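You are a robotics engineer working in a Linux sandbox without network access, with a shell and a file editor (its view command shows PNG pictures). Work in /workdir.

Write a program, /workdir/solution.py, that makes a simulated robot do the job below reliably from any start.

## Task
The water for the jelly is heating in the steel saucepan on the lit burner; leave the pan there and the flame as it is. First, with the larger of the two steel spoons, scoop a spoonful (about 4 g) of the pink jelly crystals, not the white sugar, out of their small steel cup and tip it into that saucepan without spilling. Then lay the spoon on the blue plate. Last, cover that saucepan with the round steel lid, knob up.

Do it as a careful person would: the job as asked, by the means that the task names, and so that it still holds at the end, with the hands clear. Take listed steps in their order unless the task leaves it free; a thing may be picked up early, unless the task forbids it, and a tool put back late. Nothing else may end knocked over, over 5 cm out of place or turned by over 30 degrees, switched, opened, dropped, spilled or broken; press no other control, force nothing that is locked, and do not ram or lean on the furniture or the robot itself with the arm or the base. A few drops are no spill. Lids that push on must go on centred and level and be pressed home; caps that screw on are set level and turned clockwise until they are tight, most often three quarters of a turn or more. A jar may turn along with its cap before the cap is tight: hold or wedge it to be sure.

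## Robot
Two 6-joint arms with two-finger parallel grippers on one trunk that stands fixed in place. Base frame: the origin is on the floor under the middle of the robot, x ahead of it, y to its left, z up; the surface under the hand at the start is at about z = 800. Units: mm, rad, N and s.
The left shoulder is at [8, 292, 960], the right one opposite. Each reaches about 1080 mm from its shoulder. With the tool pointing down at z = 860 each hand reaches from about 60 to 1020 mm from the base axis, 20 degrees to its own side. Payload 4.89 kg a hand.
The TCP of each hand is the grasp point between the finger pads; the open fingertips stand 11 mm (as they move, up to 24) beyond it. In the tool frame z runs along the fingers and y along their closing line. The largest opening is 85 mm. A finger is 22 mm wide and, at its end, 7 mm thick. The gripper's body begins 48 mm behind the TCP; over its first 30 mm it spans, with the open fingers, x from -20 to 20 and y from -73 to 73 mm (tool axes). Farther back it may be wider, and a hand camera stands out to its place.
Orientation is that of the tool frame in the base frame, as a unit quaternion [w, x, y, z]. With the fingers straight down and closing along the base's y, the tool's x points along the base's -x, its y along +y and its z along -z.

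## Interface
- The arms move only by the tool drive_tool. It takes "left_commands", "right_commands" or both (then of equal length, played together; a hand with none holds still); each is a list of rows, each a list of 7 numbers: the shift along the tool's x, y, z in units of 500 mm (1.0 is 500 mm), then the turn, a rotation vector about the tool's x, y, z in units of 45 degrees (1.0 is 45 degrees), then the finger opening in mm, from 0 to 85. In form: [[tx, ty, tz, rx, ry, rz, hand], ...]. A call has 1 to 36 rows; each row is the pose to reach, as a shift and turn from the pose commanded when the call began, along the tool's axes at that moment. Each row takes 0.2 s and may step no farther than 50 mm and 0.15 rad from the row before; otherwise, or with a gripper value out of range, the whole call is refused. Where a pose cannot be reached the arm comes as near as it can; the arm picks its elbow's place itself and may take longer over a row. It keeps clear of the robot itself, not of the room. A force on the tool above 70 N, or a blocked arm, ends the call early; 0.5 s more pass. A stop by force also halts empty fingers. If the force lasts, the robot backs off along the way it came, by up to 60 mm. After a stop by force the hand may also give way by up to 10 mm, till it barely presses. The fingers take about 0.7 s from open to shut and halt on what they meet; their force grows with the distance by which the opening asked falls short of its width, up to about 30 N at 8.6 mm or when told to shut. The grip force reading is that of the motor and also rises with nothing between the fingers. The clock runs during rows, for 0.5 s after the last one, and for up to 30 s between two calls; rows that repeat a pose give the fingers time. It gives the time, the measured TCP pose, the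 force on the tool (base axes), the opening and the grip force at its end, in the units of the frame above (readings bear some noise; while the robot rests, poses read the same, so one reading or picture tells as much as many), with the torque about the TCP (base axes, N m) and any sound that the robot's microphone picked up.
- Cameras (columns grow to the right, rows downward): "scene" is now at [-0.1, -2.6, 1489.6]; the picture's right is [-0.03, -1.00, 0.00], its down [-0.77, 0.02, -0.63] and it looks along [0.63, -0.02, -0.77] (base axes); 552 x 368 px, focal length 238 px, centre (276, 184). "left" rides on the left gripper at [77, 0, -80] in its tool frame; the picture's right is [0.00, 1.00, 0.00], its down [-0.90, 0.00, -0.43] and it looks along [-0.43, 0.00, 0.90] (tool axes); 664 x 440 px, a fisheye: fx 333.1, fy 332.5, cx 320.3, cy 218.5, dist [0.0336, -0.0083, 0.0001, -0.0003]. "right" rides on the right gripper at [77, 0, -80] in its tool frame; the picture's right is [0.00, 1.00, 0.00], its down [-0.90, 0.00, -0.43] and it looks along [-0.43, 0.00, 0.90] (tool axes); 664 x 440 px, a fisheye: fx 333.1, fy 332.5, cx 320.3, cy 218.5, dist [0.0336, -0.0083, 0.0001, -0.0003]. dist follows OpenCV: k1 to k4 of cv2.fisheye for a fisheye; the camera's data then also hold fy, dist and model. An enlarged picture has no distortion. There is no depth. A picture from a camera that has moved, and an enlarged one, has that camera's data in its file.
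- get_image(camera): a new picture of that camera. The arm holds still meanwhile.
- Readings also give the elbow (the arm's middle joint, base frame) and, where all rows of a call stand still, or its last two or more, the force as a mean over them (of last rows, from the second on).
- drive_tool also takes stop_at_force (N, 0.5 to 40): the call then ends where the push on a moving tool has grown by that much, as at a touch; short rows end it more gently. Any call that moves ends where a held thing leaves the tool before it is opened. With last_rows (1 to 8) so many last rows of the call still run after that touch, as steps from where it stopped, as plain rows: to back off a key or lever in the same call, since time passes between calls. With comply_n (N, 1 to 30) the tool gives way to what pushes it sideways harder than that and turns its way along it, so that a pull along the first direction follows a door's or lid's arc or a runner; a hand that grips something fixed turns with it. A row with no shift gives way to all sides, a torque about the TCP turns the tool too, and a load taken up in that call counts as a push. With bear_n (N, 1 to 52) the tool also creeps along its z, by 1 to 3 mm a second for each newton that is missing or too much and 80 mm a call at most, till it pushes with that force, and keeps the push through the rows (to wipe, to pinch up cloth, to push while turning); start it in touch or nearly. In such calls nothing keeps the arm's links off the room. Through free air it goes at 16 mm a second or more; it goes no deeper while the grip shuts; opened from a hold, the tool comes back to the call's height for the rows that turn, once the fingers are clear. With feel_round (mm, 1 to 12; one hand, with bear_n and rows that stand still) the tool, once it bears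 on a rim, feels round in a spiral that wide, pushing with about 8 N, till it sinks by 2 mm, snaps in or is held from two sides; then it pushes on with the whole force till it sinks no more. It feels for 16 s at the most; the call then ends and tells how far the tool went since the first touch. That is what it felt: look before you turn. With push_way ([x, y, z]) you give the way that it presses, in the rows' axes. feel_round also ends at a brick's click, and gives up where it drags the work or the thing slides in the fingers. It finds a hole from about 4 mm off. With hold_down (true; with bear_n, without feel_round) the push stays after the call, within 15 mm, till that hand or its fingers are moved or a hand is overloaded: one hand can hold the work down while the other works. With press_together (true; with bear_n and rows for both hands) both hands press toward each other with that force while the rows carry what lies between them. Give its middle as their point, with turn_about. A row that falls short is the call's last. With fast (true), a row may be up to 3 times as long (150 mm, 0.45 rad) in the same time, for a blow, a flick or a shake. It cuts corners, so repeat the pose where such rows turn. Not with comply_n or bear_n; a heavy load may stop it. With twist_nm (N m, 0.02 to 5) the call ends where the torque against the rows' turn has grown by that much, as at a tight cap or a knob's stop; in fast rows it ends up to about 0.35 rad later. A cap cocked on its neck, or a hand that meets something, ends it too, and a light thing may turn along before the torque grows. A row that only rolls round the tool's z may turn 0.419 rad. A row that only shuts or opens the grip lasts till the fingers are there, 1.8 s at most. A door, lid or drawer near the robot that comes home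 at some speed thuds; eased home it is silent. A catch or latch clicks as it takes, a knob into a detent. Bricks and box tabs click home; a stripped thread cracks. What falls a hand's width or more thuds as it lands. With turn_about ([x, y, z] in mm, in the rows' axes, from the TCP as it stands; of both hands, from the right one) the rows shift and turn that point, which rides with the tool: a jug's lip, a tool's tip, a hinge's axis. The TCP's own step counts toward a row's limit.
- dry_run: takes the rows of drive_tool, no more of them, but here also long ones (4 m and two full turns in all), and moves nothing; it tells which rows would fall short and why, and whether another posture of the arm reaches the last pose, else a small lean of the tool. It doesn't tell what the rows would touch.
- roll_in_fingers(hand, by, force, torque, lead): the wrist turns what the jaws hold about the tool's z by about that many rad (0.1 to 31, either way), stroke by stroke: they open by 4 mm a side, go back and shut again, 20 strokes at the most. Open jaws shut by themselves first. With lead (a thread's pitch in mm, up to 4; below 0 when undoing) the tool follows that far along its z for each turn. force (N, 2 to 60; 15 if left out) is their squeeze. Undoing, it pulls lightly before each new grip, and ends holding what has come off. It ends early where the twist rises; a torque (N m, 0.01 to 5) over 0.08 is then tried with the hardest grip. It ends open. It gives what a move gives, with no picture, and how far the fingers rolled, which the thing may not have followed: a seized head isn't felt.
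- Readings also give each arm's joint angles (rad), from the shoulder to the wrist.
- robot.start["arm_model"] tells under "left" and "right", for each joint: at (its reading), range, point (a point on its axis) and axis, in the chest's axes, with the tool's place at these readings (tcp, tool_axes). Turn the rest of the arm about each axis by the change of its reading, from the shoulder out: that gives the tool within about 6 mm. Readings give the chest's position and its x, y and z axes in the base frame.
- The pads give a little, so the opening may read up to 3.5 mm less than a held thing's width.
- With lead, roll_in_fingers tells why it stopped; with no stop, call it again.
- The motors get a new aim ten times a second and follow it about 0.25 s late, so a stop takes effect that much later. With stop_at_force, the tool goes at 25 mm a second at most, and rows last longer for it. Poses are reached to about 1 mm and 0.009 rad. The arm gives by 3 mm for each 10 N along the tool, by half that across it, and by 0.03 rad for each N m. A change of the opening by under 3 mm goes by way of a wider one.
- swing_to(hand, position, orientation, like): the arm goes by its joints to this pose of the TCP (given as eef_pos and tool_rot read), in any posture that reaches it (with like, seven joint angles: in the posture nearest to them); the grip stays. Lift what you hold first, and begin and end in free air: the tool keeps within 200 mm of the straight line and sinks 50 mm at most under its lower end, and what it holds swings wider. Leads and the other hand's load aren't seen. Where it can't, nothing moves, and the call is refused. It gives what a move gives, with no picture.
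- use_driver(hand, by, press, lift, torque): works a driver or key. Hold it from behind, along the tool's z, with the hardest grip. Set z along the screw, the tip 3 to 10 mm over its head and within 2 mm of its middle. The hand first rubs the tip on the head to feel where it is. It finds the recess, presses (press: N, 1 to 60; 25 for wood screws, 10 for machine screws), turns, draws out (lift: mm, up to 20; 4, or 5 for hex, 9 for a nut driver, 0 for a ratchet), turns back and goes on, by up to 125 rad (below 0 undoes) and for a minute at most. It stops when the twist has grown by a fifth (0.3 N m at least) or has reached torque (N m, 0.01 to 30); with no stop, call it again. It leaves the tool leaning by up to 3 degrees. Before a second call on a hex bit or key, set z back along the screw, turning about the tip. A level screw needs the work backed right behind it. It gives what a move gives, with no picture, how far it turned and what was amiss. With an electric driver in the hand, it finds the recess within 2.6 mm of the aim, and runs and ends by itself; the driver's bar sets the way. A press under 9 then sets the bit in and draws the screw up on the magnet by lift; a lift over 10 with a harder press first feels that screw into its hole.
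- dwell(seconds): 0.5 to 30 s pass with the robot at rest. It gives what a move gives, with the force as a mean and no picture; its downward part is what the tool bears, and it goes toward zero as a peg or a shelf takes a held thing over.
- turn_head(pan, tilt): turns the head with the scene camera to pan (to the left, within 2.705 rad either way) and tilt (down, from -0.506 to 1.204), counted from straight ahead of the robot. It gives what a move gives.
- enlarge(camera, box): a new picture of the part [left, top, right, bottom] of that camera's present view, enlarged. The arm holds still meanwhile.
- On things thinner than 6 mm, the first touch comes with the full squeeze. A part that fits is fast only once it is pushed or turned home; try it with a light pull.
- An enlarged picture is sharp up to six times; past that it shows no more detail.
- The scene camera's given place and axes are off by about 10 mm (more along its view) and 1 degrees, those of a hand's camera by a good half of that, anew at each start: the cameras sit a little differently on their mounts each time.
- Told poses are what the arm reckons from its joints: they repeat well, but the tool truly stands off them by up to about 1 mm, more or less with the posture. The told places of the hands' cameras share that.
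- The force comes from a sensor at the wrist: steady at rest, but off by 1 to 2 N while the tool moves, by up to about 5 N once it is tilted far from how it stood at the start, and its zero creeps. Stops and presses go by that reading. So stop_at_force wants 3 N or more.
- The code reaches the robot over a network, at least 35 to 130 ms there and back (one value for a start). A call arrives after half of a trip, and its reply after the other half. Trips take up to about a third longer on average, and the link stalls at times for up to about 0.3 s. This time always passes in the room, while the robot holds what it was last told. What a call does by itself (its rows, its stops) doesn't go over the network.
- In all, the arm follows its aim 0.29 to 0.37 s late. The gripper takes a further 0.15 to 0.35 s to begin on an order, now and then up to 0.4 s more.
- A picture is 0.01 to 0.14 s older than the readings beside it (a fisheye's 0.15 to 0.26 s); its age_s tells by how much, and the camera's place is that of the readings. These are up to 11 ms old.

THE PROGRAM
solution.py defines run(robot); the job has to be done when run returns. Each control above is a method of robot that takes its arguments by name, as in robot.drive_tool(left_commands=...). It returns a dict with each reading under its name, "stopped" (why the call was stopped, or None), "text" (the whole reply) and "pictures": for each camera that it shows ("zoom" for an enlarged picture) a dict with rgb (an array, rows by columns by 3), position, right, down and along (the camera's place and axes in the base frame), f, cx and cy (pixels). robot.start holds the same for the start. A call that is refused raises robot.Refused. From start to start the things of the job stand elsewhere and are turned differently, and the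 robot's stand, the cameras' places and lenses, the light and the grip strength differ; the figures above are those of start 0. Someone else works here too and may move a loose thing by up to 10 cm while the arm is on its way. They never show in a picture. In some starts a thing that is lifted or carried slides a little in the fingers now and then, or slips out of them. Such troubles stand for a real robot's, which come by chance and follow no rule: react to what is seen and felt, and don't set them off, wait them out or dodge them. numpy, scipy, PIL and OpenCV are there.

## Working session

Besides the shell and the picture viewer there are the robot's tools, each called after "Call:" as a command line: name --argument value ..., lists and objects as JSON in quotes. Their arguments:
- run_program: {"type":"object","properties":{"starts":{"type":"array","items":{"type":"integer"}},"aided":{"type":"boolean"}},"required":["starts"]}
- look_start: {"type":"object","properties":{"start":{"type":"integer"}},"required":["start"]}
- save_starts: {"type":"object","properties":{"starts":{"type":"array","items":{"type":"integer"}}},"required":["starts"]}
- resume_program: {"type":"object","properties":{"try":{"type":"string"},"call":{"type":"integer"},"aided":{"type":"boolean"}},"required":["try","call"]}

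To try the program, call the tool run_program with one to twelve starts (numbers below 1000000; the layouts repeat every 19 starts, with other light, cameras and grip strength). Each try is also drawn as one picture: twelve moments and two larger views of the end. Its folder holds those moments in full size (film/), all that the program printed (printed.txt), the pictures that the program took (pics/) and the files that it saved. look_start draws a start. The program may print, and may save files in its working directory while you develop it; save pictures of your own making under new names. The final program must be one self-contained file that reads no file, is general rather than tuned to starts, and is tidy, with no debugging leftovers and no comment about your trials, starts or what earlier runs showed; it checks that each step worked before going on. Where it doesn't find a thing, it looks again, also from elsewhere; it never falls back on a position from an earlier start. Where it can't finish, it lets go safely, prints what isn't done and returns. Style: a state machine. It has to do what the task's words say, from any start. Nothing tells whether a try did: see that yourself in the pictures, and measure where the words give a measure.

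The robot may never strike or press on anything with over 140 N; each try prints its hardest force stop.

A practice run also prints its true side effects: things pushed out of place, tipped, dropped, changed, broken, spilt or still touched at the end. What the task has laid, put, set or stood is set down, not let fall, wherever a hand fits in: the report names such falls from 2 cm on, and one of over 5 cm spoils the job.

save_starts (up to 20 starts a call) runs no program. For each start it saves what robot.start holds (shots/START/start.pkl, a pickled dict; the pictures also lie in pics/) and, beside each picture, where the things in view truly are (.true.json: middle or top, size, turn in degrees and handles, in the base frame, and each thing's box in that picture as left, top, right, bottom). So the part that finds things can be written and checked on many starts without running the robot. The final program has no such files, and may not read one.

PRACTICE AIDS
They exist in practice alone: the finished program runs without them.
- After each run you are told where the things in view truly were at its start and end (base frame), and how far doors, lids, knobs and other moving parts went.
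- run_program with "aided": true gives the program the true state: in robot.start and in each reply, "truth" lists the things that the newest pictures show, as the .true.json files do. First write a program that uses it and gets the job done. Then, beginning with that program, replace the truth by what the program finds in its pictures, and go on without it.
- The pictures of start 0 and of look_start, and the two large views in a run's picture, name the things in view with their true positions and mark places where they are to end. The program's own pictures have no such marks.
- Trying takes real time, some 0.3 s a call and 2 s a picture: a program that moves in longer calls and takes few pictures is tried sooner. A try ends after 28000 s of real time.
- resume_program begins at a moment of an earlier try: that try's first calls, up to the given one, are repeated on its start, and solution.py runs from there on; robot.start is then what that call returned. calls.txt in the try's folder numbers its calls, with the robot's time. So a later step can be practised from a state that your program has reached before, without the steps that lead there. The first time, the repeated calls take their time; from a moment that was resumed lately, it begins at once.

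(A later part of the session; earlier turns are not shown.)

View /workdir/dev/sc0.png

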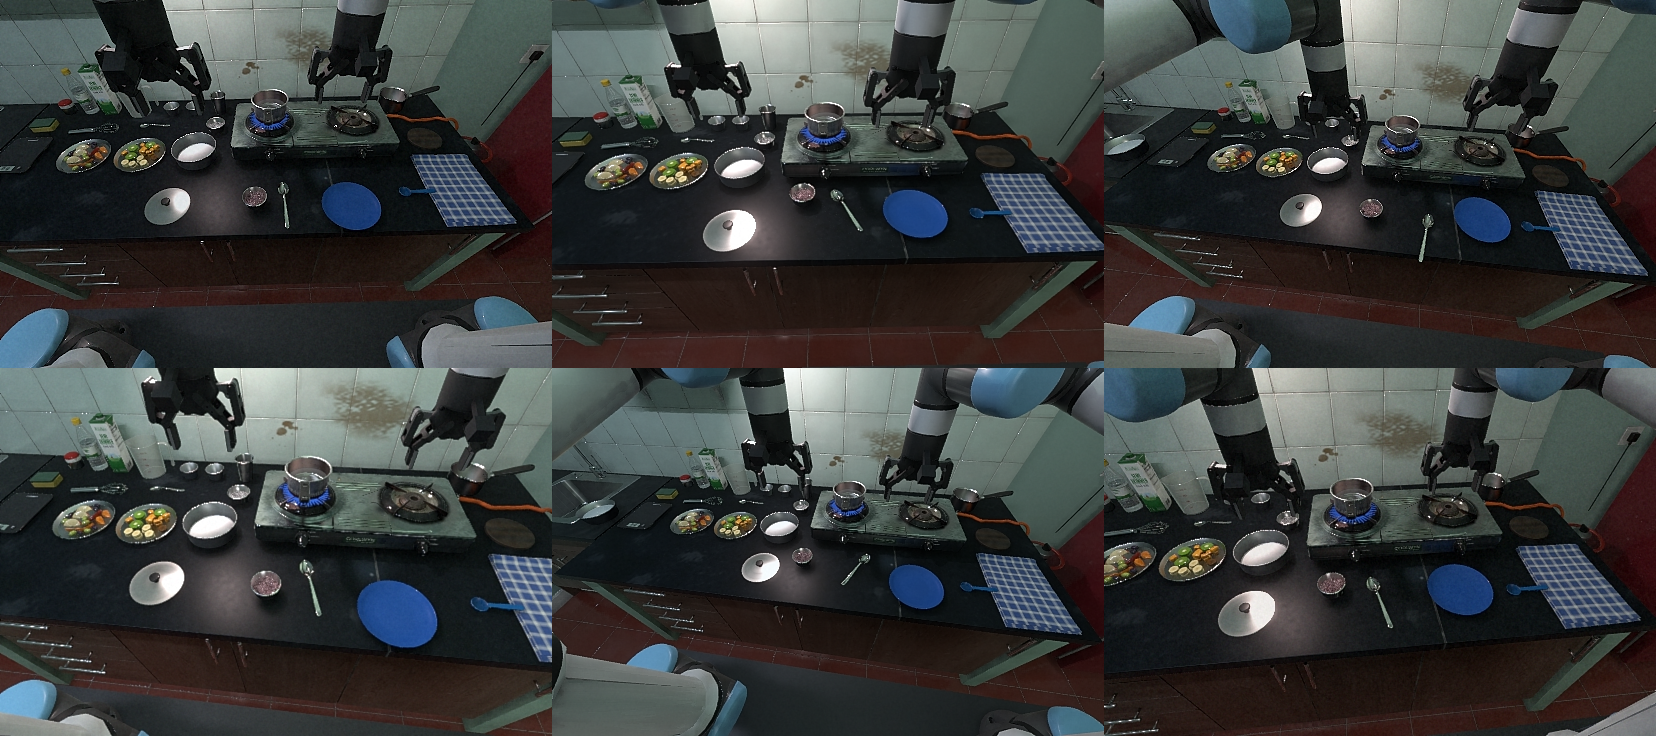

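View /workdir/dev/sc1.png

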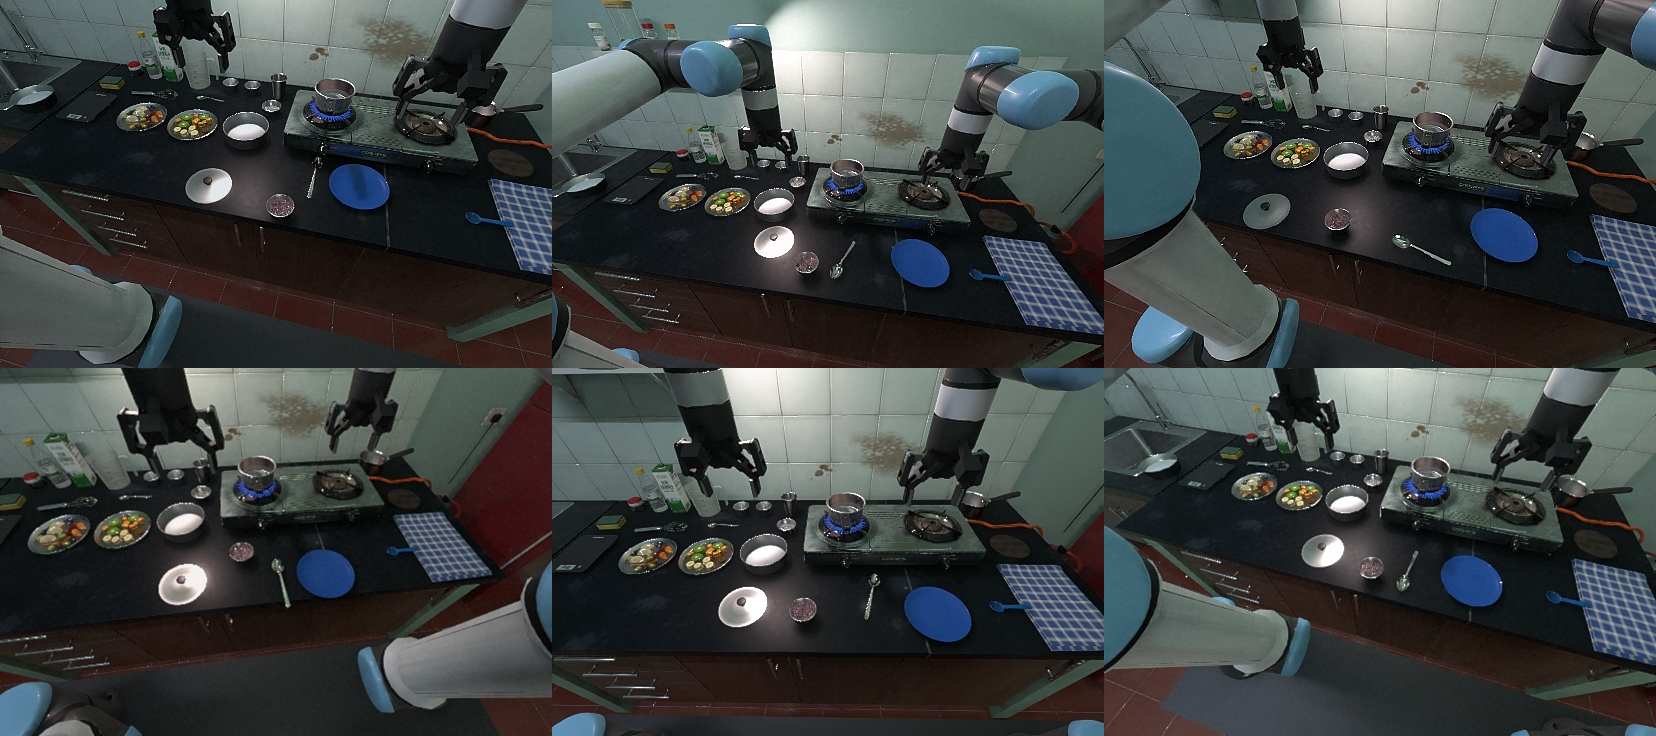

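View /workdir/dev/sc2.png

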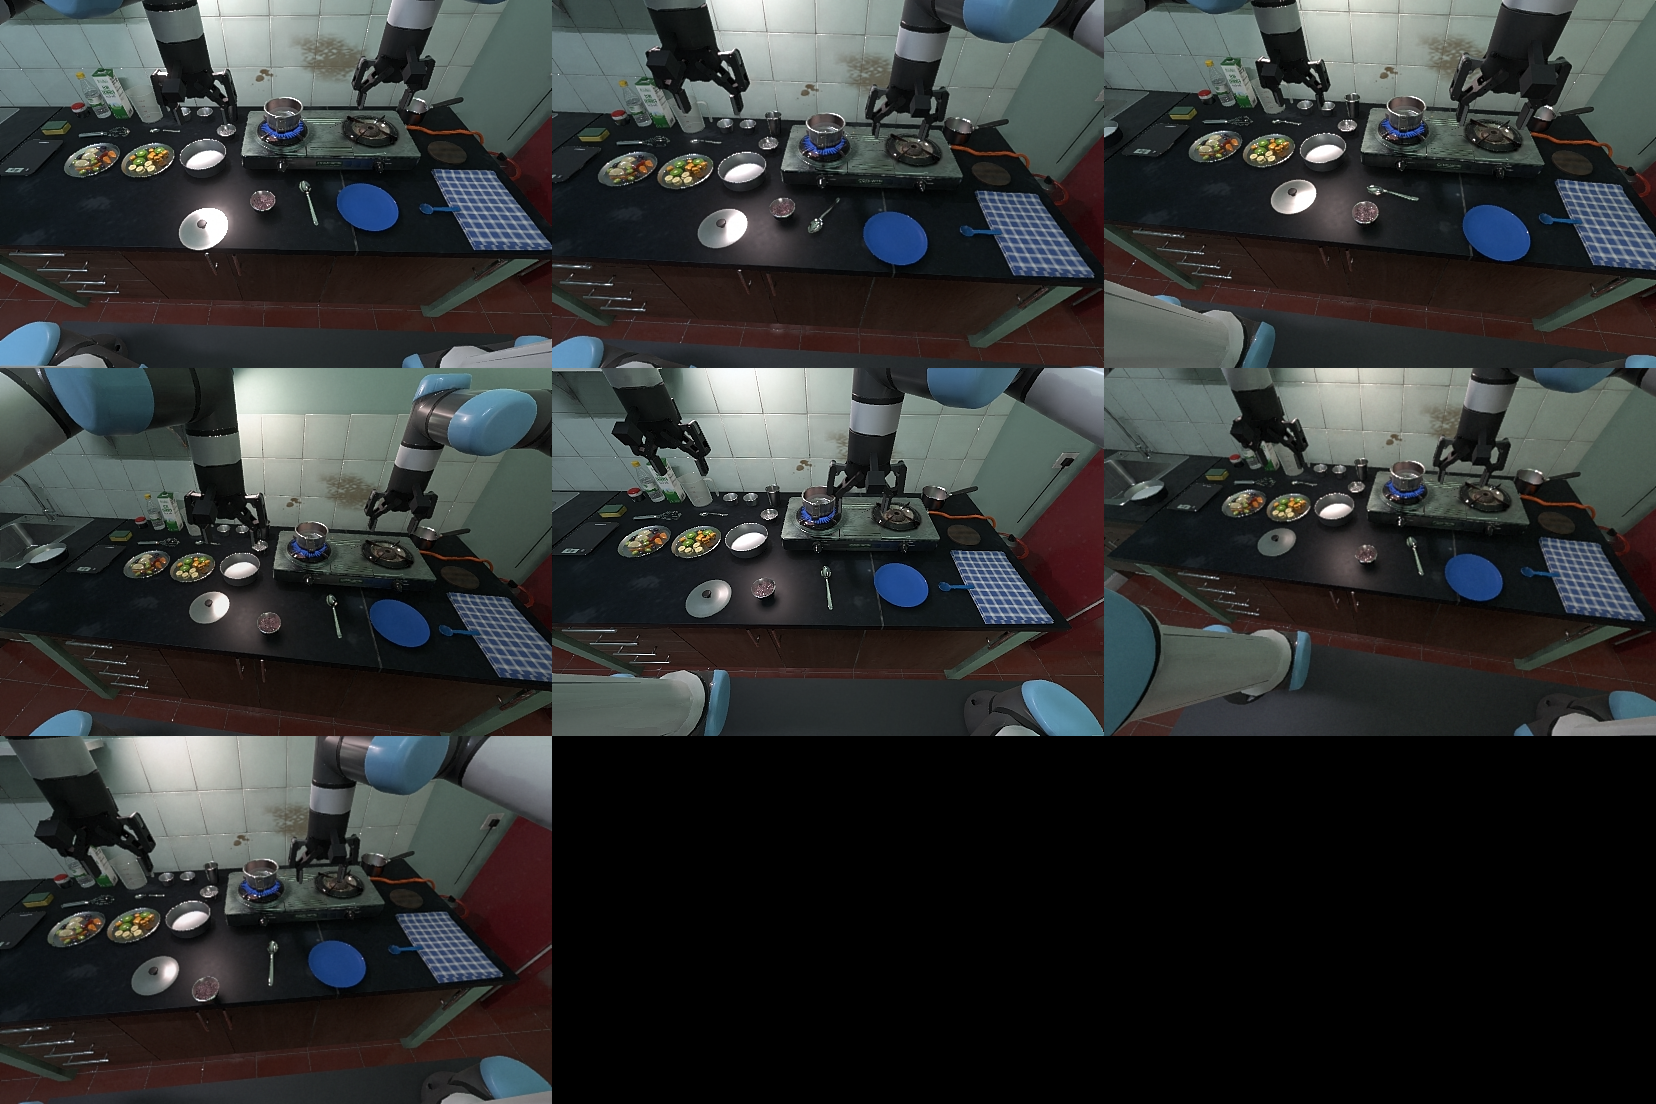

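```bash
cd /workdir; cat > dev/summ.py <<'E'
import json,pickle,glob,sys
import numpy as np
for s in range(19):
    d=pickle.load(open(f'shots/{s}/start.pkl','rb'))
    T={}
    for c in ['scene','left','right']:
        for t in json.load(open(f'shots/{s}/pics/000_{c}.true.json'))['things']:
            if 'size' not in t: print('   ??',c,t); continue
            T.setdefault(t['name'],t)
    f=lambda v:[int(x) for x in v]
    print('==',s,'L',f(d['left_eef_pos']),'R',f(d['right_eef_pos']),d['head pan, tilt'], d['pictures']['scene']['f'],d['pictures']['left']['f'])
    print('    ',' | '.join(f"{n.split()[-1]} {f(t['centre'])} {int(t['yaw'])}"+(f" h{f(t['handles'][0])}" if n in('steel saucepan','steel spoon') else '') for n,t in sorted(T.items())))
    if s==0: S={n:t['size'] for n,t in T.items()}
    for n,t in T.items():
        if S.get(n)!=t['size']: print('   size differs',n,t['size'])
E
python3 dev/summ.py
```

```text
== 0 L [355, 156, 1277] R [448, -155, 1234] [-0.03, 0.883] 237.6 333.1
     lid [493, 371, 816] -9 | plate [467, -272, 810] -16 | crystals [496, 60, 821] 147 | saucepan [797, 6, 970] 175 h[716, 7, 1006] | spoon [485, -45, 809] 3 h[459, -46, 808]
== 1 L [516, 217, 1211] R [452, -142, 1222] [-0.03, 0.766] 272.3 333.1
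     lid [528, 299, 816] -44 | plate [575, -282, 810] 145 | crystals [649, 79, 821] 169 | saucepan [847, 6, 970] 175 h[766, 7, 1006] | spoon [601, -66, 809] 26 h[577, -78, 808]
   ?? scene {'name': 'left burner knob', 'centre': [679.0, 3.0, 856.0], 'handles': [[663.0, 3.0, 856.0]], 'moves': 'turns', 'axis': [-1.0, 0.0, 0.0], 'pivot': [695.0, 3.0, 856.0], 'now': 90.0, 'shut_open': [0.0, 140.0], 'box': [288, 170, 299, 182]}
   ?? left {'name': 'left burner knob', 'centre': [679.0, 3.0, 856.0], 'handles': [[663.0, 3.0, 856.0]], 'moves': 'turns', 'axis': [-1.0, 0.0, 0.0], 'pivot': [695.0, 3.0, 856.0], 'now': 90.0, 'shut_open': [0.0, 140.0], 'box': [220, 263, 245, 293]}
   ?? right {'name': 'left burner knob', 'centre': [679.0, 3.0, 856.0], 'handles': [[663.0, 3.0, 856.0]], 'moves': 'turns', 'axis': [-1.0, 0.0, 0.0], 'pivot': [695.0, 3.0, 856.0], 'now': 90.0, 'shut_open': [0.0, 140.0], 'box': [405, 251, 432, 280]}
== 2 L [448, 154, 1199] R [437, -184, 1252] [0.129, 0.792] 222.2 333.1
     lid [504, 361, 816] -59 | plate [535, -320, 810] 73 | crystals [515, 89, 821] 121 | saucepan [797, 6, 970] 175 h[716, 7, 1006] | spoon [440, -112, 809] -11 h[414, -107, 808]
   ?? scene {'name': 'right burner knob', 'centre': [629.0, -352.0, 856.0], 'handles': [[612.0, -352.0, 856.0]], 'moves': 'turns', 'axis': [-1.0, 0.0, 0.0], 'pivot': [644.0, -352.0, 856.0], 'now': 0.0, 'shut_open': [0.0, 140.0], 'box': [413, 171, 430, 188]}
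   ?? scene {'name': 'left burner knob', 'centre': [629.0, 3.0, 856.0], 'handles': [[613.0, 3.0, 856.0]], 'moves': 'turns', 'axis': [-1.0, 0.0, 0.0], 'pivot': [645.0, 3.0, 856.0], 'now': 90.0, 'shut_open': [0.0, 140.0], 'box': [295, 163, 310, 179]}
   ?? left {'name': 'right burner knob', 'centre': [629.0, -352.0, 856.0], 'handles': [[612.0, -352.0, 856.0]], 'moves': 'turns', 'axis': [-1.0, 0.0, 0.0], 'pivot': [644.0, -352.0, 856.0], 'now': 0.0, 'shut_open': [0.0, 140.0], 'box': [55, 220, 76, 246]}
   ?? left {'name': 'left burner knob', 'centre': [629.0, 3.0, 856.0], 'handles': [[613.0, 3.0, 856.0]], 'moves': 'turns', 'axis': [-1.0, 0.0, 0.0], 'pivot': [645.0, 3.0, 856.0], 'now': 90.0, 'shut_open': [0.0, 140.0], 'box': [207, 220, 234, 249]}
   ?? right {'name': 'right burner knob', 'centre': [629.0, -352.0, 856.0], 'handles': [[612.0, -352.0, 856.0]], 'moves': 'turns', 'axis': [-1.0, 0.0, 0.0], 'pivot': [644.0, -352.0, 856.0], 'now': 0.0, 'shut_open': [0.0, 140.0], 'box': [220, 197, 251, 232]}
   ?? right {'name': 'left burner knob', 'centre': [629.0, 3.0, 856.0], 'handles': [[613.0, 3.0, 856.0]], 'moves': 'turns', 'axis': [-1.0, 0.0, 0.0], 'pivot': [645.0, 3.0, 856.0], 'now': 90.0, 'shut_open': [0.0, 140.0], 'box': [453, 197, 483, 231]}
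== 3 L [439, 179, 1261] R [509, -232, 1202] [0.124, 0.841] 287.0 333.1
     head [806, -351, 884] -90 | stove [805, -188, 845] -90 | support [806, -351, 901] -90 | lid [465, 424, 816] 54 | plate [424, -254, 810] -41 | crystals [466, 97, 821] 178 | saucepan [747, 6, 970] 175 h[666, 7, 1006] | spoon [491, -31, 809] 15 h[466, -38, 808]
   size differs pan support [206.0, 206.0, 22.0]
   size differs burner head [82.0, 82.0, 38.0]
   size differs gas stove [695.0, 321.0, 90.0]
== 4 L [433, 192, 1250] R [461, -105, 1217] [0.154, 0.817] 215.0 333.1
     lid [518, 388, 816] -108 | plate [499, -240, 810] -79 | crystals [573, 217, 821] -103 | saucepan [797, 56, 970] 175 h[716, 57, 1006] | spoon [557, -11, 809] -32 h[535, 3, 808]
   ?? scene {'name': 'right burner knob', 'centre': [679.0, -352.0, 856.0], 'handles': [[662.0, -352.0, 856.0]], 'moves': 'turns', 'axis': [-1.0, 0.0, 0.0], 'pivot': [694.0, -352.0, 856.0], 'now': 0.0, 'shut_open': [0.0, 140.0], 'box': [349, 172, 363, 187]}
   ?? scene {'name': 'left burner knob', 'centre': [679.0, 3.0, 856.0], 'handles': [[663.0, 3.0, 856.0]], 'moves': 'turns', 'axis': [-1.0, 0.0, 0.0], 'pivot': [695.0, 3.0, 856.0], 'now': 90.0, 'shut_open': [0.0, 140.0], 'box': [244, 179, 258, 193]}
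   ?? left {'name': 'right burner knob', 'centre': [679.0, -352.0, 856.0], 'handles': [[662.0, -352.0, 856.0]], 'moves': 'turns', 'axis': [-1.0, 0.0, 0.0], 'pivot': [694.0, -352.0, 856.0], 'now': 0.0, 'shut_open': [0.0, 140.0], 'box': [49, 254, 73, 283]}
   ?? left {'name': 'left burner knob', 'centre': [679.0, 3.0, 856.0], 'handles': [[663.0, 3.0, 856.0]], 'moves': 'turns', 'axis': [-1.0, 0.0, 0.0], 'pivot': [695.0, 3.0, 856.0], 'now': 90.0, 'shut_open': [0.0, 140.0], 'box': [211, 260, 241, 292]}
   ?? right {'name': 'right burner knob', 'centre': [679.0, -352.0, 856.0], 'handles': [[662.0, -352.0, 856.0]], 'moves': 'turns', 'axis': [-1.0, 0.0, 0.0], 'pivot': [694.0, -352.0, 856.0], 'now': 0.0, 'shut_open': [0.0, 140.0], 'box': [218, 227, 249, 262]}
   ?? right {'name': 'left burner knob', 'centre': [679.0, 3.0, 856.0], 'handles': [[663.0, 3.0, 856.0]], 'moves': 'turns', 'axis': [-1.0, 0.0, 0.0], 'pivot': [695.0, 3.0, 856.0], 'now': 90.0, 'shut_open': [0.0, 140.0], 'box': [454, 228, 484, 262]}
== 5 L [448, 151, 1201] R [516, -219, 1192] [-0.108, 0.759] 286.4 333.1
     lid [519, 325, 816] -11 | plate [539, -314, 810] 18 | crystals [577, 79, 821] 167 | saucepan [797, 6, 970] 175 h[716, 7, 1006] | spoon [521, -64, 809] 14 h[495, -71, 808]
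== 6 L [486, 279, 1243] R [446, -161, 1217] [0.234, 0.857] 260.8 333.1
     lid [515, 364, 816] 91 | plate [619, -133, 810] 94 | crystals [462, 103, 821] -129 | saucepan [847, 6, 970] 175 h[766, 7, 1006] | spoon [636, 19, 809] -3 h[610, 20, 808]
   ?? scene {'name': 'right burner knob', 'centre': [679.0, -302.0, 856.0], 'handles': [[662.0, -302.0, 856.0]], 'moves': 'turns', 'axis': [-1.0, 0.0, 0.0], 'pivot': [694.0, -302.0, 856.0], 'now': 0.0, 'shut_open': [0.0, 140.0], 'box': [372, 221, 385, 234]}
   ?? scene {'name': 'left burner knob', 'centre': [679.0, 53.0, 856.0], 'handles': [[663.0, 53.0, 856.0]], 'moves': 'turns', 'axis': [-1.0, 0.0, 0.0], 'pivot': [695.0, 53.0, 856.0], 'now': 90.0, 'shut_open': [0.0, 140.0], 'box': [284, 212, 295, 224]}
   ?? left {'name': 'right burner knob', 'centre': [679.0, -302.0, 856.0], 'handles': [[662.0, -302.0, 856.0]], 'moves': 'turns', 'axis': [-1.0, 0.0, 0.0], 'pivot': [694.0, -302.0, 856.0], 'now': 0.0, 'shut_open': [0.0, 140.0], 'box': [29, 222, 51, 250]}
   ?? left {'name': 'left burner knob', 'centre': [679.0, 53.0, 856.0], 'handles': [[663.0, 53.0, 856.0]], 'moves': 'turns', 'axis': [-1.0, 0.0, 0.0], 'pivot': [695.0, 53.0, 856.0], 'now': 90.0, 'shut_open': [0.0, 140.0], 'box': [185, 224, 214, 257]}
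   ?? right {'name': 'right burner knob', 'centre': [679.0, -302.0, 856.0], 'handles': [[662.0, -302.0, 856.0]], 'moves': 'turns', 'axis': [-1.0, 0.0, 0.0], 'pivot': [694.0, -302.0, 856.0], 'now': 0.0, 'shut_open': [0.0, 140.0], 'box': [241, 226, 275, 263]}
   ?? right {'name': 'left burner knob', 'centre': [679.0, 53.0, 856.0], 'handles': [[663.0, 53.0, 856.0]], 'moves': 'turns', 'axis': [-1.0, 0.0, 0.0], 'pivot': [695.0, 53.0, 856.0], 'now': 90.0, 'shut_open': [0.0, 140.0], 'box': [480, 224, 510, 258]}
== 7 L [506, 239, 1211] R [518, -215, 1182] [0.15, 0.632] 223.0 333.1
     spoon [520, -476, 808] -90 | lid [565, 309, 816] -91 | plate [544, -244, 810] 174 | crystals [466, 154, 821] -177 | saucepan [797, 56, 970] 175 h[716, 57, 1006] | spoon [523, 26, 809] 159 h[548, 17, 808]
   size differs blue measuring spoon [133.0, 40.0, 17.0]
   ?? scene {'name': 'right burner knob', 'centre': [679.0, -302.0, 856.0], 'handles': [[663.0, -302.0, 856.0]], 'moves': 'turns', 'axis': [-1.0, 0.0, 0.0], 'pivot': [695.0, -302.0, 856.0], 'now': 0.0, 'shut_open': [0.0, 140.0], 'box': [414, 192, 430, 207]}
   ?? scene {'name': 'left burner knob', 'centre': [679.0, 53.0, 856.0], 'handles': [[663.0, 53.0, 856.0]], 'moves': 'turns', 'axis': [-1.0, 0.0, 0.0], 'pivot': [695.0, 53.0, 856.0], 'now': 90.0, 'shut_open': [0.0, 140.0], 'box': [311, 173, 324, 187]}
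   ?? left {'name': 'right burner knob', 'centre': [679.0, -302.0, 856.0], 'handles': [[663.0, -302.0, 856.0]], 'moves': 'turns', 'axis': [-1.0, 0.0, 0.0], 'pivot': [695.0, -302.0, 856.0], 'now': 0.0, 'shut_open': [0.0, 140.0], 'box': [-22, 197, -2, 223]}
   ?? left {'name': 'left burner knob', 'centre': [679.0, 53.0, 856.0], 'handles': [[663.0, 53.0, 856.0]], 'moves': 'turns', 'axis': [-1.0, 0.0, 0.0], 'pivot': [695.0, 53.0, 856.0], 'now': 90.0, 'shut_open': [0.0, 140.0], 'box': [95, 192, 123, 224]}
   ?? right {'name': 'right burner knob', 'centre': [679.0, -302.0, 856.0], 'handles': [[663.0, -302.0, 856.0]], 'moves': 'turns', 'axis': [-1.0, 0.0, 0.0], 'pivot': [695.0, -302.0, 856.0], 'now': 0.0, 'shut_open': [0.0, 140.0], 'box': [192, 262, 222, 297]}
   ?? right {'name': 'left burner knob', 'centre': [679.0, 53.0, 856.0], 'handles': [[663.0, 53.0, 856.0]], 'moves': 'turns', 'axis': [-1.0, 0.0, 0.0], 'pivot': [695.0, 53.0, 856.0], 'now': 90.0, 'shut_open': [0.0, 140.0], 'box': [416, 265, 446, 295]}
== 8 L [567, 393, 1211] R [456, -130, 1185] [0.248, 0.789] 248.5 333.1
     slice [696, 568, 818] -41 | mould [745, 365, 829] -90 | lid [448, 552, 816] -70 | plate [549, -230, 810] 85 | crystals [452, 285, 821] 144 | saucepan [797, 56, 970] 175 h[716, 57, 1006] | spoon [428, 12, 809] 79 h[423, -14, 808]
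   size differs round cake mould [176.0, 176.0, 58.0]
   size differs banana slice [30.0, 31.0, 10.0]
   ?? scene {'name': 'right burner knob', 'centre': [629.0, -402.0, 856.0], 'handles': [[612.0, -402.0, 856.0]], 'moves': 'turns', 'axis': [-1.0, 0.0, 0.0], 'pivot': [644.0, -402.0, 856.0], 'now': 0.0, 'shut_open': [0.0, 140.0], 'box': [343, 142, 355, 155]}
   ?? scene {'name': 'left burner knob', 'centre': [629.0, -47.0, 856.0], 'handles': [[612.0, -47.0, 856.0]], 'moves': 'turns', 'axis': [-1.0, 0.0, 0.0], 'pivot': [644.0, -47.0, 856.0], 'now': 90.0, 'shut_open': [0.0, 140.0], 'box': [255, 149, 267, 162]}
   ?? left {'name': 'right burner knob', 'centre': [629.0, -402.0, 856.0], 'handles': [[612.0, -402.0, 856.0]], 'moves': 'turns', 'axis': [-1.0, 0.0, 0.0], 'pivot': [644.0, -402.0, 856.0], 'now': 0.0, 'shut_open': [0.0, 140.0], 'box': [72, 248, 94, 274]}
   ?? left {'name': 'left burner knob', 'centre': [629.0, -47.0, 856.0], 'handles': [[612.0, -47.0, 856.0]], 'moves': 'turns', 'axis': [-1.0, 0.0, 0.0], 'pivot': [644.0, -47.0, 856.0], 'now': 90.0, 'shut_open': [0.0, 140.0], 'box': [228, 253, 253, 282]}
   ?? right {'name': 'right burner knob', 'centre': [629.0, -402.0, 856.0], 'handles': [[612.0, -402.0, 856.0]], 'moves': 'turns', 'axis': [-1.0, 0.0, 0.0], 'pivot': [644.0, -402.0, 856.0], 'now': 0.0, 'shut_open': [0.0, 140.0], 'box': [211, 198, 241, 232]}
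   ?? right {'name': 'left burner knob', 'centre': [629.0, -47.0, 856.0], 'handles': [[612.0, -47.0, 856.0]], 'moves': 'turns', 'axis': [-1.0, 0.0, 0.0], 'pivot': [644.0, -47.0, 856.0], 'now': 90.0, 'shut_open': [0.0, 140.0], 'box': [440, 197, 470, 230]}
== 9 L [375, 96, 1261] R [495, -263, 1220] [-0.126, 0.913] 228.8 333.1
     lid [425, 241, 816] -127 | plate [405, -250, 810] -4 | crystals [512, 36, 821] 162 | saucepan [747, -44, 970] 175 h[666, -43, 1006] | spoon [391, -94, 809] 5 h[365, -97, 808]
== 10 L [432, 197, 1255] R [432, -194, 1233] [-0.01, 0.761] 244.3 333.1
     lid [474, 298, 816] 39 | plate [446, -329, 810] -122 | crystals [438, 93, 821] 96 | saucepan [747, -44, 970] 175 h[666, -43, 1006] | spoon [518, -132, 809] -16 h[493, -125, 808]
   ?? scene {'name': 'right burner knob', 'centre': [629.0, -302.0, 856.0], 'handles': [[613.0, -302.0, 856.0]], 'moves': 'turns', 'axis': [-1.0, 0.0, 0.0], 'pivot': [645.0, -302.0, 856.0], 'now': 0.0, 'shut_open': [0.0, 140.0], 'box': [403, 169, 418, 183]}
   ?? scene {'name': 'left burner knob', 'centre': [629.0, 53.0, 856.0], 'handles': [[613.0, 53.0, 856.0]], 'moves': 'turns', 'axis': [-1.0, 0.0, 0.0], 'pivot': [645.0, 53.0, 856.0], 'now': 90.0, 'shut_open': [0.0, 140.0], 'box': [307, 149, 319, 162]}
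   ?? left {'name': 'right burner knob', 'centre': [629.0, -302.0, 856.0], 'handles': [[613.0, -302.0, 856.0]], 'moves': 'turns', 'axis': [-1.0, 0.0, 0.0], 'pivot': [645.0, -302.0, 856.0], 'now': 0.0, 'shut_open': [0.0, 140.0], 'box': [5, 224, 25, 251]}
   ?? left {'name': 'left burner knob', 'centre': [629.0, 53.0, 856.0], 'handles': [[613.0, 53.0, 856.0]], 'moves': 'turns', 'axis': [-1.0, 0.0, 0.0], 'pivot': [645.0, 53.0, 856.0], 'now': 90.0, 'shut_open': [0.0, 140.0], 'box': [139, 227, 168, 259]}
   ?? right {'name': 'right burner knob', 'centre': [629.0, -302.0, 856.0], 'handles': [[613.0, -302.0, 856.0]], 'moves': 'turns', 'axis': [-1.0, 0.0, 0.0], 'pivot': [645.0, -302.0, 856.0], 'now': 0.0, 'shut_open': [0.0, 140.0], 'box': [202, 231, 232, 265]}
   ?? right {'name': 'left burner knob', 'centre': [629.0, 53.0, 856.0], 'handles': [[613.0, 53.0, 856.0]], 'moves': 'turns', 'axis': [-1.0, 0.0, 0.0], 'pivot': [645.0, 53.0, 856.0], 'now': 90.0, 'shut_open': [0.0, 140.0], 'box': [424, 233, 452, 264]}
== 11 L [458, 322, 1217] R [451, -146, 1209] [0.278, 0.906] 229.1 333.1
     lid [446, 372, 816] 107 | plate [462, -169, 810] -76 | crystals [399, 165, 821] -55 | saucepan [747, 56, 970] 175 h[666, 57, 1006] | spoon [449, 41, 809] 173 h[475, 38, 808]
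   ?? scene {'name': 'right burner knob', 'centre': [679.0, -352.0, 856.0], 'handles': [[662.0, -352.0, 856.0]], 'moves': 'turns', 'axis': [-1.0, 0.0, 0.0], 'pivot': [694.0, -352.0, 856.0], 'now': 0.0, 'shut_open': [0.0, 140.0], 'box': [372, 159, 385, 173]}
   ?? scene {'name': 'left burner knob', 'centre': [679.0, 3.0, 856.0], 'handles': [[663.0, 3.0, 856.0]], 'moves': 'turns', 'axis': [-1.0, 0.0, 0.0], 'pivot': [695.0, 3.0, 856.0], 'now': 90.0, 'shut_open': [0.0, 140.0], 'box': [276, 159, 288, 172]}
   ?? left {'name': 'right burner knob', 'centre': [679.0, -352.0, 856.0], 'handles': [[662.0, -352.0, 856.0]], 'moves': 'turns', 'axis': [-1.0, 0.0, 0.0], 'pivot': [694.0, -352.0, 856.0], 'now': 0.0, 'shut_open': [0.0, 140.0], 'box': [46, 255, 69, 284]}
   ?? left {'name': 'left burner knob', 'centre': [679.0, 3.0, 856.0], 'handles': [[663.0, 3.0, 856.0]], 'moves': 'turns', 'axis': [-1.0, 0.0, 0.0], 'pivot': [695.0, 3.0, 856.0], 'now': 90.0, 'shut_open': [0.0, 140.0], 'box': [207, 263, 237, 295]}
   ?? right {'name': 'right burner knob', 'centre': [679.0, -352.0, 856.0], 'handles': [[662.0, -352.0, 856.0]], 'moves': 'turns', 'axis': [-1.0, 0.0, 0.0], 'pivot': [694.0, -352.0, 856.0], 'now': 0.0, 'shut_open': [0.0, 140.0], 'box': [216, 220, 247, 255]}
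   ?? right {'name': 'left burner knob', 'centre': [679.0, 3.0, 856.0], 'handles': [[663.0, 3.0, 856.0]], 'moves': 'turns', 'axis': [-1.0, 0.0, 0.0], 'pivot': [695.0, 3.0, 856.0], 'now': 90.0, 'shut_open': [0.0, 140.0], 'box': [445, 220, 475, 253]}
== 12 L [446, 160, 1208] R [515, -218, 1202] [0.03, 0.852] 243.5 333.1
     lid [440, 254, 816] 166 | plate [528, -285, 810] -84 | crystals [527, 66, 821] -42 | saucepan [797, 6, 970] 175 h[716, 7, 1006] | spoon [551, -94, 809] 11 h[525, -99, 808]
== 13 L [414, 230, 1283] R [458, -119, 1216] [0.051, 0.757] 257.8 333.1
     lid [497, 369, 816] 136 | plate [484, -191, 810] 151 | crystals [564, 180, 821] 135 | saucepan [797, 56, 970] 175 h[716, 57, 1006] | spoon [570, 35, 809] 151 h[593, 22, 808]
== 14 L [503, 245, 1194] R [364, -132, 1266] [0.115, 0.853] 248.4 333.1
     lid [532, 373, 816] -110 | plate [454, -306, 810] 87 | crystals [465, 105, 821] -70 | saucepan [797, 6, 970] 175 h[716, 7, 1006] | spoon [578, 25, 809] 84 h[575, -1, 808]
   ?? scene {'name': 'left burner knob', 'centre': [679.0, -47.0, 856.0], 'handles': [[662.0, -47.0, 856.0]], 'moves': 'turns', 'axis': [-1.0, 0.0, 0.0], 'pivot': [694.0, -47.0, 856.0], 'now': 90.0, 'shut_open': [0.0, 140.0], 'box': [303, 206, 314, 218]}
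   ?? scene {'name': 'right burner knob', 'centre': [679.0, -402.0, 856.0], 'handles': [[662.0, -402.0, 856.0]], 'moves': 'turns', 'axis': [-1.0, 0.0, 0.0], 'pivot': [694.0, -402.0, 856.0], 'now': 0.0, 'shut_open': [0.0, 140.0], 'box': [390, 212, 403, 225]}
   ?? left {'name': 'left burner knob', 'centre': [679.0, -47.0, 856.0], 'handles': [[662.0, -47.0, 856.0]], 'moves': 'turns', 'axis': [-1.0, 0.0, 0.0], 'pivot': [694.0, -47.0, 856.0], 'now': 90.0, 'shut_open': [0.0, 140.0], 'box': [209, 282, 235, 310]}
   ?? left {'name': 'right burner knob', 'centre': [679.0, -402.0, 856.0], 'handles': [[662.0, -402.0, 856.0]], 'moves': 'turns', 'axis': [-1.0, 0.0, 0.0], 'pivot': [694.0, -402.0, 856.0], 'now': 0.0, 'shut_open': [0.0, 140.0], 'box': [68, 273, 89, 298]}
   ?? right {'name': 'left burner knob', 'centre': [679.0, -47.0, 856.0], 'handles': [[662.0, -47.0, 856.0]], 'moves': 'turns', 'axis': [-1.0, 0.0, 0.0], 'pivot': [694.0, -47.0, 856.0], 'now': 90.0, 'shut_open': [0.0, 140.0], 'box': [412, 216, 440, 247]}
   ?? right {'name': 'right burner knob', 'centre': [679.0, -402.0, 856.0], 'handles': [[662.0, -402.0, 856.0]], 'moves': 'turns', 'axis': [-1.0, 0.0, 0.0], 'pivot': [694.0, -402.0, 856.0], 'now': 0.0, 'shut_open': [0.0, 140.0], 'box': [192, 216, 221, 247]}
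== 15 L [361, 141, 1269] R [514, -223, 1223] [0.106, 0.667] 219.0 333.1
     lid [541, 345, 816] 164 | plate [540, -375, 810] 81 | crystals [469, 93, 821] -2 | saucepan [797, -44, 970] 175 h[716, -43, 1006] | spoon [553, -149, 809] 7 h[527, -152, 808]
== 16 L [453, 327, 1274] R [382, -62, 1231] [0.017, 0.799] 216.5 333.1
     lid [420, 443, 816] -25 | plate [480, -266, 810] 101 | crystals [442, 241, 821] 41 | saucepan [747, 56, 970] 175 h[666, 57, 1006] | spoon [472, 10, 809] 7 h[446, 6, 808]
   ?? scene {'name': 'left burner knob', 'centre': [679.0, 53.0, 856.0], 'handles': [[663.0, 53.0, 856.0]], 'moves': 'turns', 'axis': [-1.0, 0.0, 0.0], 'pivot': [695.0, 53.0, 856.0], 'now': 90.0, 'shut_open': [0.0, 140.0], 'box': [292, 148, 303, 159]}
   ?? left {'name': 'left burner knob', 'centre': [679.0, 53.0, 856.0], 'handles': [[663.0, 53.0, 856.0]], 'moves': 'turns', 'axis': [-1.0, 0.0, 0.0], 'pivot': [695.0, 53.0, 856.0], 'now': 90.0, 'shut_open': [0.0, 140.0], 'box': [147, 252, 174, 282]}
   ?? right {'name': 'left burner knob', 'centre': [679.0, 53.0, 856.0], 'handles': [[663.0, 53.0, 856.0]], 'moves': 'turns', 'axis': [-1.0, 0.0, 0.0], 'pivot': [695.0, 53.0, 856.0], 'now': 90.0, 'shut_open': [0.0, 140.0], 'box': [397, 249, 427, 282]}
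== 17 L [446, 338, 1229] R [466, -88, 1202] [0.15, 0.887] 218.1 333.1
     lid [542, 570, 816] 5 | plate [472, -230, 810] -75 | crystals [502, 171, 821] -47 | saucepan [797, 56, 970] 175 h[716, 57, 1006] | spoon [548, -20, 809] 18 h[523, -28, 808]
   ?? scene {'name': 'left burner knob', 'centre': [679.0, 3.0, 856.0], 'handles': [[663.0, 3.0, 856.0]], 'moves': 'turns', 'axis': [-1.0, 0.0, 0.0], 'pivot': [695.0, 3.0, 856.0], 'now': 90.0, 'shut_open': [0.0, 140.0], 'box': [258, 179, 269, 191]}
   ?? left {'name': 'left burner knob', 'centre': [679.0, 3.0, 856.0], 'handles': [[663.0, 3.0, 856.0]], 'moves': 'turns', 'axis': [-1.0, 0.0, 0.0], 'pivot': [695.0, 3.0, 856.0], 'now': 90.0, 'shut_open': [0.0, 140.0], 'box': [184, 265, 210, 292]}
   ?? right {'name': 'left burner knob', 'centre': [679.0, 3.0, 856.0], 'handles': [[663.0, 3.0, 856.0]], 'moves': 'turns', 'axis': [-1.0, 0.0, 0.0], 'pivot': [695.0, 3.0, 856.0], 'now': 90.0, 'shut_open': [0.0, 140.0], 'box': [393, 260, 422, 293]}
== 18 L [402, 251, 1277] R [454, -137, 1201] [-0.075, 0.757] 226.8 333.1
     lid [498, 394, 816] 145 | plate [482, -248, 810] -152 | crystals [406, 198, 821] 11 | saucepan [797, 6, 970] 175 h[716, 7, 1006] | spoon [513, -18, 809] -7 h[487, -15, 808]
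```

```bash
cd /workdir; cat > dev/base.py <<'E'
import math
import numpy as np
import cv2
from scipy.spatial.transform import Rotation as Rot

def unit(v):
    v = np.asarray(v, float); return v / np.linalg.norm(v)
def rot(axis, a): return Rot.from_rotvec(unit(axis) * a).as_matrix()
def quat_to_mat(q): return Rot.from_quat([q[1], q[2], q[3], q[0]]).as_matrix()
def mat_to_quat(R):
    x, y, z, w = Rot.from_matrix(R).as_quat(); return [float(w), float(x), float(y), float(z)]
def rotvec(R): return Rot.from_matrix(R).as_rotvec()
X, Y, Z = np.eye(3)
CAM_P = np.array([77., 0, -80]); CAM_R = np.column_stack([[0, 1., 0], unit([-0.9023, 0, -0.4312]), unit([-0.4312, 0, 0.9023])])

class Hand:
    def __init__(s, robot, side):
        s.robot, s.side = robot, side
        s.read(robot.start); s.p, s.R = s.mp.copy(), s.mR.copy(); s.grip = 85.
    def read(s, r):
        s.last = r
        s.mp = np.array(r[s.side + '_eef_pos'], float); s.mR = quat_to_mat(r[s.side + '_tool_rot'])
        s.q = np.array(r[s.side + '_joint angles']); s.width = r[s.side + '_gripper_width']
        s.force = np.array(r[s.side + '_contact_force'])
    def go(s, way, grip=None, step=40., turn=0.12, hold=0, **kw):
        if grip is not None: s.grip = grip
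        poses = []; p0, R0 = s.p, s.R
        for p, R in way:
            p = np.asarray(p, float); w = rotvec(R0.T @ R)
            n = max(1, math.ceil(np.linalg.norm(p - p0) / step), math.ceil(np.linalg.norm(w) / turn))
            for k in range(1, n + 1):
                poses.append((p0 + (p - p0) * k / n, R0 @ Rot.from_rotvec(w * k / n).as_matrix()))
            p0, R0 = p, R
        poses += [poses[-1]] * hold
        while poses:
            part, poses = poses[:36], poses[36:]
            while np.linalg.norm(rotvec(s.R.T @ part[-1][1])) > 2.8: poses.insert(0, part.pop())
            rows = [[*map(float, s.R.T @ (p - s.p) / 500), *map(float, rotvec(s.R.T @ R) / (math.pi / 4)), float(s.grip)] for p, R in part]
            r = s.robot.drive_tool(**{s.side + '_commands': rows}, **kw)
            s.read(r); s.p, s.R = part[-1]
            err = np.linalg.norm(s.mp - s.p), np.linalg.norm(rotvec(s.R.T @ s.mR))
            if r['stopped'] or err[0] > 5 or err[1] > 0.04:
                print('  !', s.side, r['stopped'], np.round(err, 3), s.mp, s.q)
                s.p, s.R = s.mp.copy(), s.mR.copy()
                return r
        return r
    def swing(s, p, R, like=None):
        kw = {} if like is None else {'like': [float(v) for v in like]}
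        r = s.robot.swing_to(hand=s.side, position=[float(v) for v in p], orientation=mat_to_quat(R), **kw)
        s.read(r); s.p, s.R = np.array(p, float), R
        return r

def cam_pose(eye, target, down):
    a = unit(np.asarray(target, float) - eye); d = unit(down - a * (a @ down)); r = np.cross(d, a)
    R = np.column_stack([r, d, a]) @ CAM_R.T
    return np.asarray(eye) - R @ CAM_P, R

def project(pic, P):
    D = np.asarray(P, float) - pic['position']
    x, y, z = D @ pic['right'], D @ pic['down'], D @ pic['along']
    if pic.get('model') == 'fisheye':
        r = np.hypot(x, y) + 1e-9; t = np.arctan2(r, z); k = pic['dist']
        d = t * (1 + k[0] * t**2 + k[1] * t**4 + k[2] * t**6 + k[3] * t**8)
        return np.stack([pic['cx'] + pic['f'] * d * x / r, pic['cy'] + pic['fy'] * d * y / r], -1)
    return np.stack([pic['cx'] + pic['f'] * x / z, pic['cy'] + pic.get('fy', pic['f']) * y / z], -1)

def zoom(robot, cam, pic, P, half):
    u, v = project(pic, P)
    return robot.enlarge(camera=cam, box=[int(u - half), int(v - half * 2 / 3), int(u + half), int(v + half * 2 / 3)])

def thing(r, name):
    return [t for t in r['truth'] if t['name'] == name][0]
E
cat > dev/e1.py <<'E'
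def run(robot):
    import time
    s = robot.start
    print(s['truth'] if not isinstance(s['truth'], dict) else s['truth'].keys())
    Rh, Lh = Hand(robot, 'right'), Hand(robot, 'left')
    sp = np.array([485., -45, 809]); cup = np.array([496., 60, 830]); pan = np.array([866., 0, 1000]); lid = np.array([493., 371, 815])
    def shot(h, eye, tgt, down, half):
        r = h.go([cam_pose(np.array(eye, float), tgt, np.array(down, float))])
        print(r['time'], list(r['pictures']), r['stopped'], h.q)
        p = robot.get_image(camera=h.side)['pictures'][h.side]
        z = zoom(robot, h.side, p, tgt, half)
        print({k: (v.shape if k == 'rgb' else v) for k, v in z['pictures']['zoom'].items()})
        return r
    Lh.go([(np.array([400., 400, 1200]), Lh.R)])
    r = shot(Rh, sp + [0, 0, 250], sp, X, 200)
    print(r['text'])
    shot(Rh, cup + [0, 0, 220], cup, X, 110)
    shot(Rh, sp + [0, -230, 130], sp, -Y, 170)
    shot(Rh, pan + [-120, -60, 260], pan, X, 220)
    Rh.go([(np.array([500., -300, 1200]), Rh.R)])
    shot(Lh, lid + [0, 0, 250], lid, X, 180)
    shot(Lh, lid + [0, 230, 130], lid, Y, 150)
E
cat dev/base.py dev/e1.py > solution.py
```

```text
(no output)
```

Call:
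run_program --starts '[0]' --aided true

```text
start 0: the program ran to its end; ended at 25 s after 20 calls; force stops 0; side effects: none; picture: runs/002_start0/film.png
truly, at the start (base frame, mm): steel spoon middle [485.0, -45.0, 809.0], turned 3.0 degrees; steel cup of jelly crystals middle [496.0, 60.0, 821.0], turned 147.0 degrees; steel saucepan middle [797.0, 6.0, 970.0], turned 175.0 degrees; side plate middle [467.0, -272.0, 810.0], turned -16.0 degrees; saucepan lid middle [493.0, 371.0, 816.0], turned -9.0 degrees
truly, at the end (base frame, mm): steel spoon middle [485.0, -45.0, 809.0], turned 3.0 degrees; steel cup of jelly crystals middle [496.0, 60.0, 821.0], turned 147.0 degrees; steel saucepan middle [797.0, 6.0, 970.0], turned 175.0 degrees; side plate middle [467.0, -272.0, 810.0], turned -16.0 degrees; saucepan lid middle [493.0, 371.0, 816.0], turned -9.0 degrees; banana slice middle [692.0, 563.0, 818.0], turned -84.0 degrees; banana slice middle [696.0, 518.0, 818.0], turned -41.0 degrees; banana slice middle [693.0, 561.0, 809.0], turned -76.0 degrees; banana slice middle [696.0, 519.0, 809.0], turned -35.0 degrees; banana slice middle [702.0, 597.0, 818.0], turned 30.0 degrees; banana slice middle [723.0, 545.0, 808.0], turned -27.0 degrees; banana slice middle [727.0, 543.0, 816.0], turned -34.0 degrees; spoilt banana slice middle [734.0, 490.0, 809.0], turned 96.0 degrees; mango cube middle [754.0, 513.0, 825.0], turned -153.0 degrees; kiwi slice middle [744.0, 592.0, 813.0], turned 170.0 degrees; mango cube middle [754.0, 511.0, 812.0], turned -151.0 degrees
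truly, parts that move: left burner knob turns from 0 (shut) to 140 (open) degrees: 90 at the start, 90 to 90 on the way, 90 at the end; right burner knob turns from 0 (shut) to 140 (open) degrees: 0 at the start, 0 to 0 on the way, 0 at the end
 [400.1, 400.3, 1200.2]
left_tool_rot: [0.0, 0.0, 1.0, 0.0]
left_contact_force: [0.2, -0.3, 0.5]
left_torque: [0.03, 0.01, 0.0]
left_gripper_width: 85.2
left_finger_force: 0.0
left_joint angles: [-0.347, -0.407, 0.0, 1.74, 1.335, 1.571, -0.347]
left_elbow: [-96.0, 355.8, 1349.9]
right_eef_pos: [519.7, -44.9, 953.6]
right_tool_rot: [-0.221, 0.0, 0.975, 0.0]
right_contact_force: [0.1, 0.7, -0.1]
right_torque: [-0.08, 0.02, 0.05]
right_gripper_width: 85.2
right_finger_force: 0.0
right_joint angles: [0.387, 0.489, 0.0, 1.4, 1.473, 1.407, 0.353]
right_elbow: [242.1, -338.0, 1334.8]
right joints allow a turn about the tool's z of: [2.618, -3.316]
chest position: [0.3, 0.1, 959.9]
chest axes: [[1.0, 0.0001, -0.0001], [-0.0001, 1.0, 0.0], [0.0001, 0.0, 1.0]]
head pan, tilt: [-0.03, 0.883]
6.2 [] None [0.517 0.67  0.    1.134 1.41  1.36  0.475]
{'position': array([ 495.5,   59.6, 1050.7]), 'right': array([-6.0e-04,  1.0e+00, -2.8e-03]), 'down': array([1.e+00, 6.e-04, 3.e-04]), 'along': array([ 3.0e-04, -2.8e-03, -1.0e+00]), 'f': 957.0, 'cx': 329.5, 'cy': 330.3, 'age_s': 0.241, 'rgb': (664, 664, 3)}
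10.4 [] None [-0.37   0.536  0.     2.164  1.312  0.375  0.173]
{'position': array([ 484.2, -275.4,  939.9]), 'right': array([ 1.e+00, -7.e-04, -3.e-04]), 'down': array([-6.000e-04, -4.916e-01, -8.708e-01]), 'along': array([ 4.000e-04,  8.708e-01, -4.916e-01]), 'f': 574.9, 'cx': 330.2, 'cy': 330.8, 'age_s': 0.221, 'rgb': (664, 664, 3)}
  ! right None [42.31  0.16] [ 792.2  -55.4 1152.7] [0.199 0.99  0.    0.072 1.03  1.241 0.297]
14.7 [] None [0.199 0.99  0.    0.072 1.03  1.241 0.297]
{'position': array([ 723.6,  -74.5, 1238.3]), 'right': array([0.1168, 0.9471, 0.2989]), 'down': array([ 0.9327, -0.208 ,  0.2945]), 'along': array([ 0.3412,  0.2443, -0.9077]), 'f': 372.6, 'cx': 292.5, 'cy': 239.2, 'age_s': 0.241, 'rgb': (664, 664, 3)}
20.2 [] None [-0.148  0.251  0.     1.714  1.527  1.634 -0.136]
{'position': array([ 492.3,  370.4, 1063.8]), 'right': array([ 0.001 ,  1.    , -0.0058]), 'down': array([ 1.e+00, -1.e-03,  6.e-04]), 'along': array([ 6.0e-04, -5.8e-03, -1.0e+00]), 'f': 533.8, 'cx': 328.0, 'cy': 330.9, 'age_s': 0.192, 'rgb': (664, 664, 3)}
24.4 [] None [-0.92   0.717  0.     1.73   0.963  0.923  0.051]
{'position': array([492.5, 600.4, 944.2]), 'right': array([-1.e+00,  7.e-04, -2.e-03]), 'down': array([ 0.0021,  0.4909, -0.8712]), 'along': array([ 3.000e-04, -8.712e-01, -4.909e-01]), 'f': 670.7, 'cx': 335.2, 'cy': 333.0, 'age_s': 0.199, 'rgb': (664, 664, 3)}
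```

```bash
cd /workdir; ls runs/002_start0 runs/002_start0/pics runs/002_start0/film; cat runs/002_start0/calls.txt | cut -c1-200; cat > dev/mont.py <<'E'
import sys
from PIL import Image
def mont(files,out,cols=3,size=None):
    ims=[Image.open(f).convert('RGB') for f in files]
    if size: ims=[i.resize((size,int(i.height*size/i.width)),Image.LANCZOS) for i in ims]
    w=max(i.width for i in ims); h=max(i.height for i in ims)
    W=Image.new('RGB',(w*min(cols,len(ims)),h*((len(ims)+cols-1)//cols)))
    for k,i in enumerate(ims): W.paste(i,(w*(k%cols),h*(k//cols)))
    W.save(out)
if __name__=='__main__':
    mont(sys.argv[3:],'/workdir/dev/m.png',int(sys.argv[1]),int(sys.argv[2]) or None)
E
python3 dev/mont.py 3 0 runs/002_start0/pics/*zoom*.png
```

```text
runs/002_start0:
calls.txt
film
film.png
pics
printed.txt
solution.py

runs/002_start0/film:
00_0s.png
01_0s.png
02_6s.png
03_6s.png
04_6s.png
05_15s.png
06_15s.png
07_20s.png
08_20s.png
09_20s.png
10_25s.png
11_25s.png

runs/002_start0/pics:
000_left.json
000_left.png
000_right.json
000_right.png
000_scene.json
000_scene.png
003_right.json
003_right.png
004_zoom.json
004_zoom.png
007_right.json
007_right.png
008_zoom.json
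008_zoom.png
010_right.json
010_right.png
011_zoom.json
011_zoom.png
014_right.json
014_right.png
015_zoom.json
015_zoom.png
019_left.json
019_left.png
020_zoom.json
020_zoom.png
022_left.json
022_left.png
023_zoom.json
023_zoom.png
1 2.2 s drive_tool
2 4.6 s drive_tool
3 4.7 s get_image
4 4.8 s enlarge
5 6.2 s drive_tool
6 6.3 s get_image
7 6.4 s enlarge
8 10.4 s drive_tool
9 10.6 s get_image
10 10.7 s enlarge
11 14.7 s drive_tool
12 14.8 s get_image
13 14.9 s enlarge
14 17.9 s drive_tool
15 20.2 s drive_tool
16 20.3 s get_image
17 20.4 s enlarge
18 24.4 s drive_tool
19 24.5 s get_image
20 24.6 s enlarge
```

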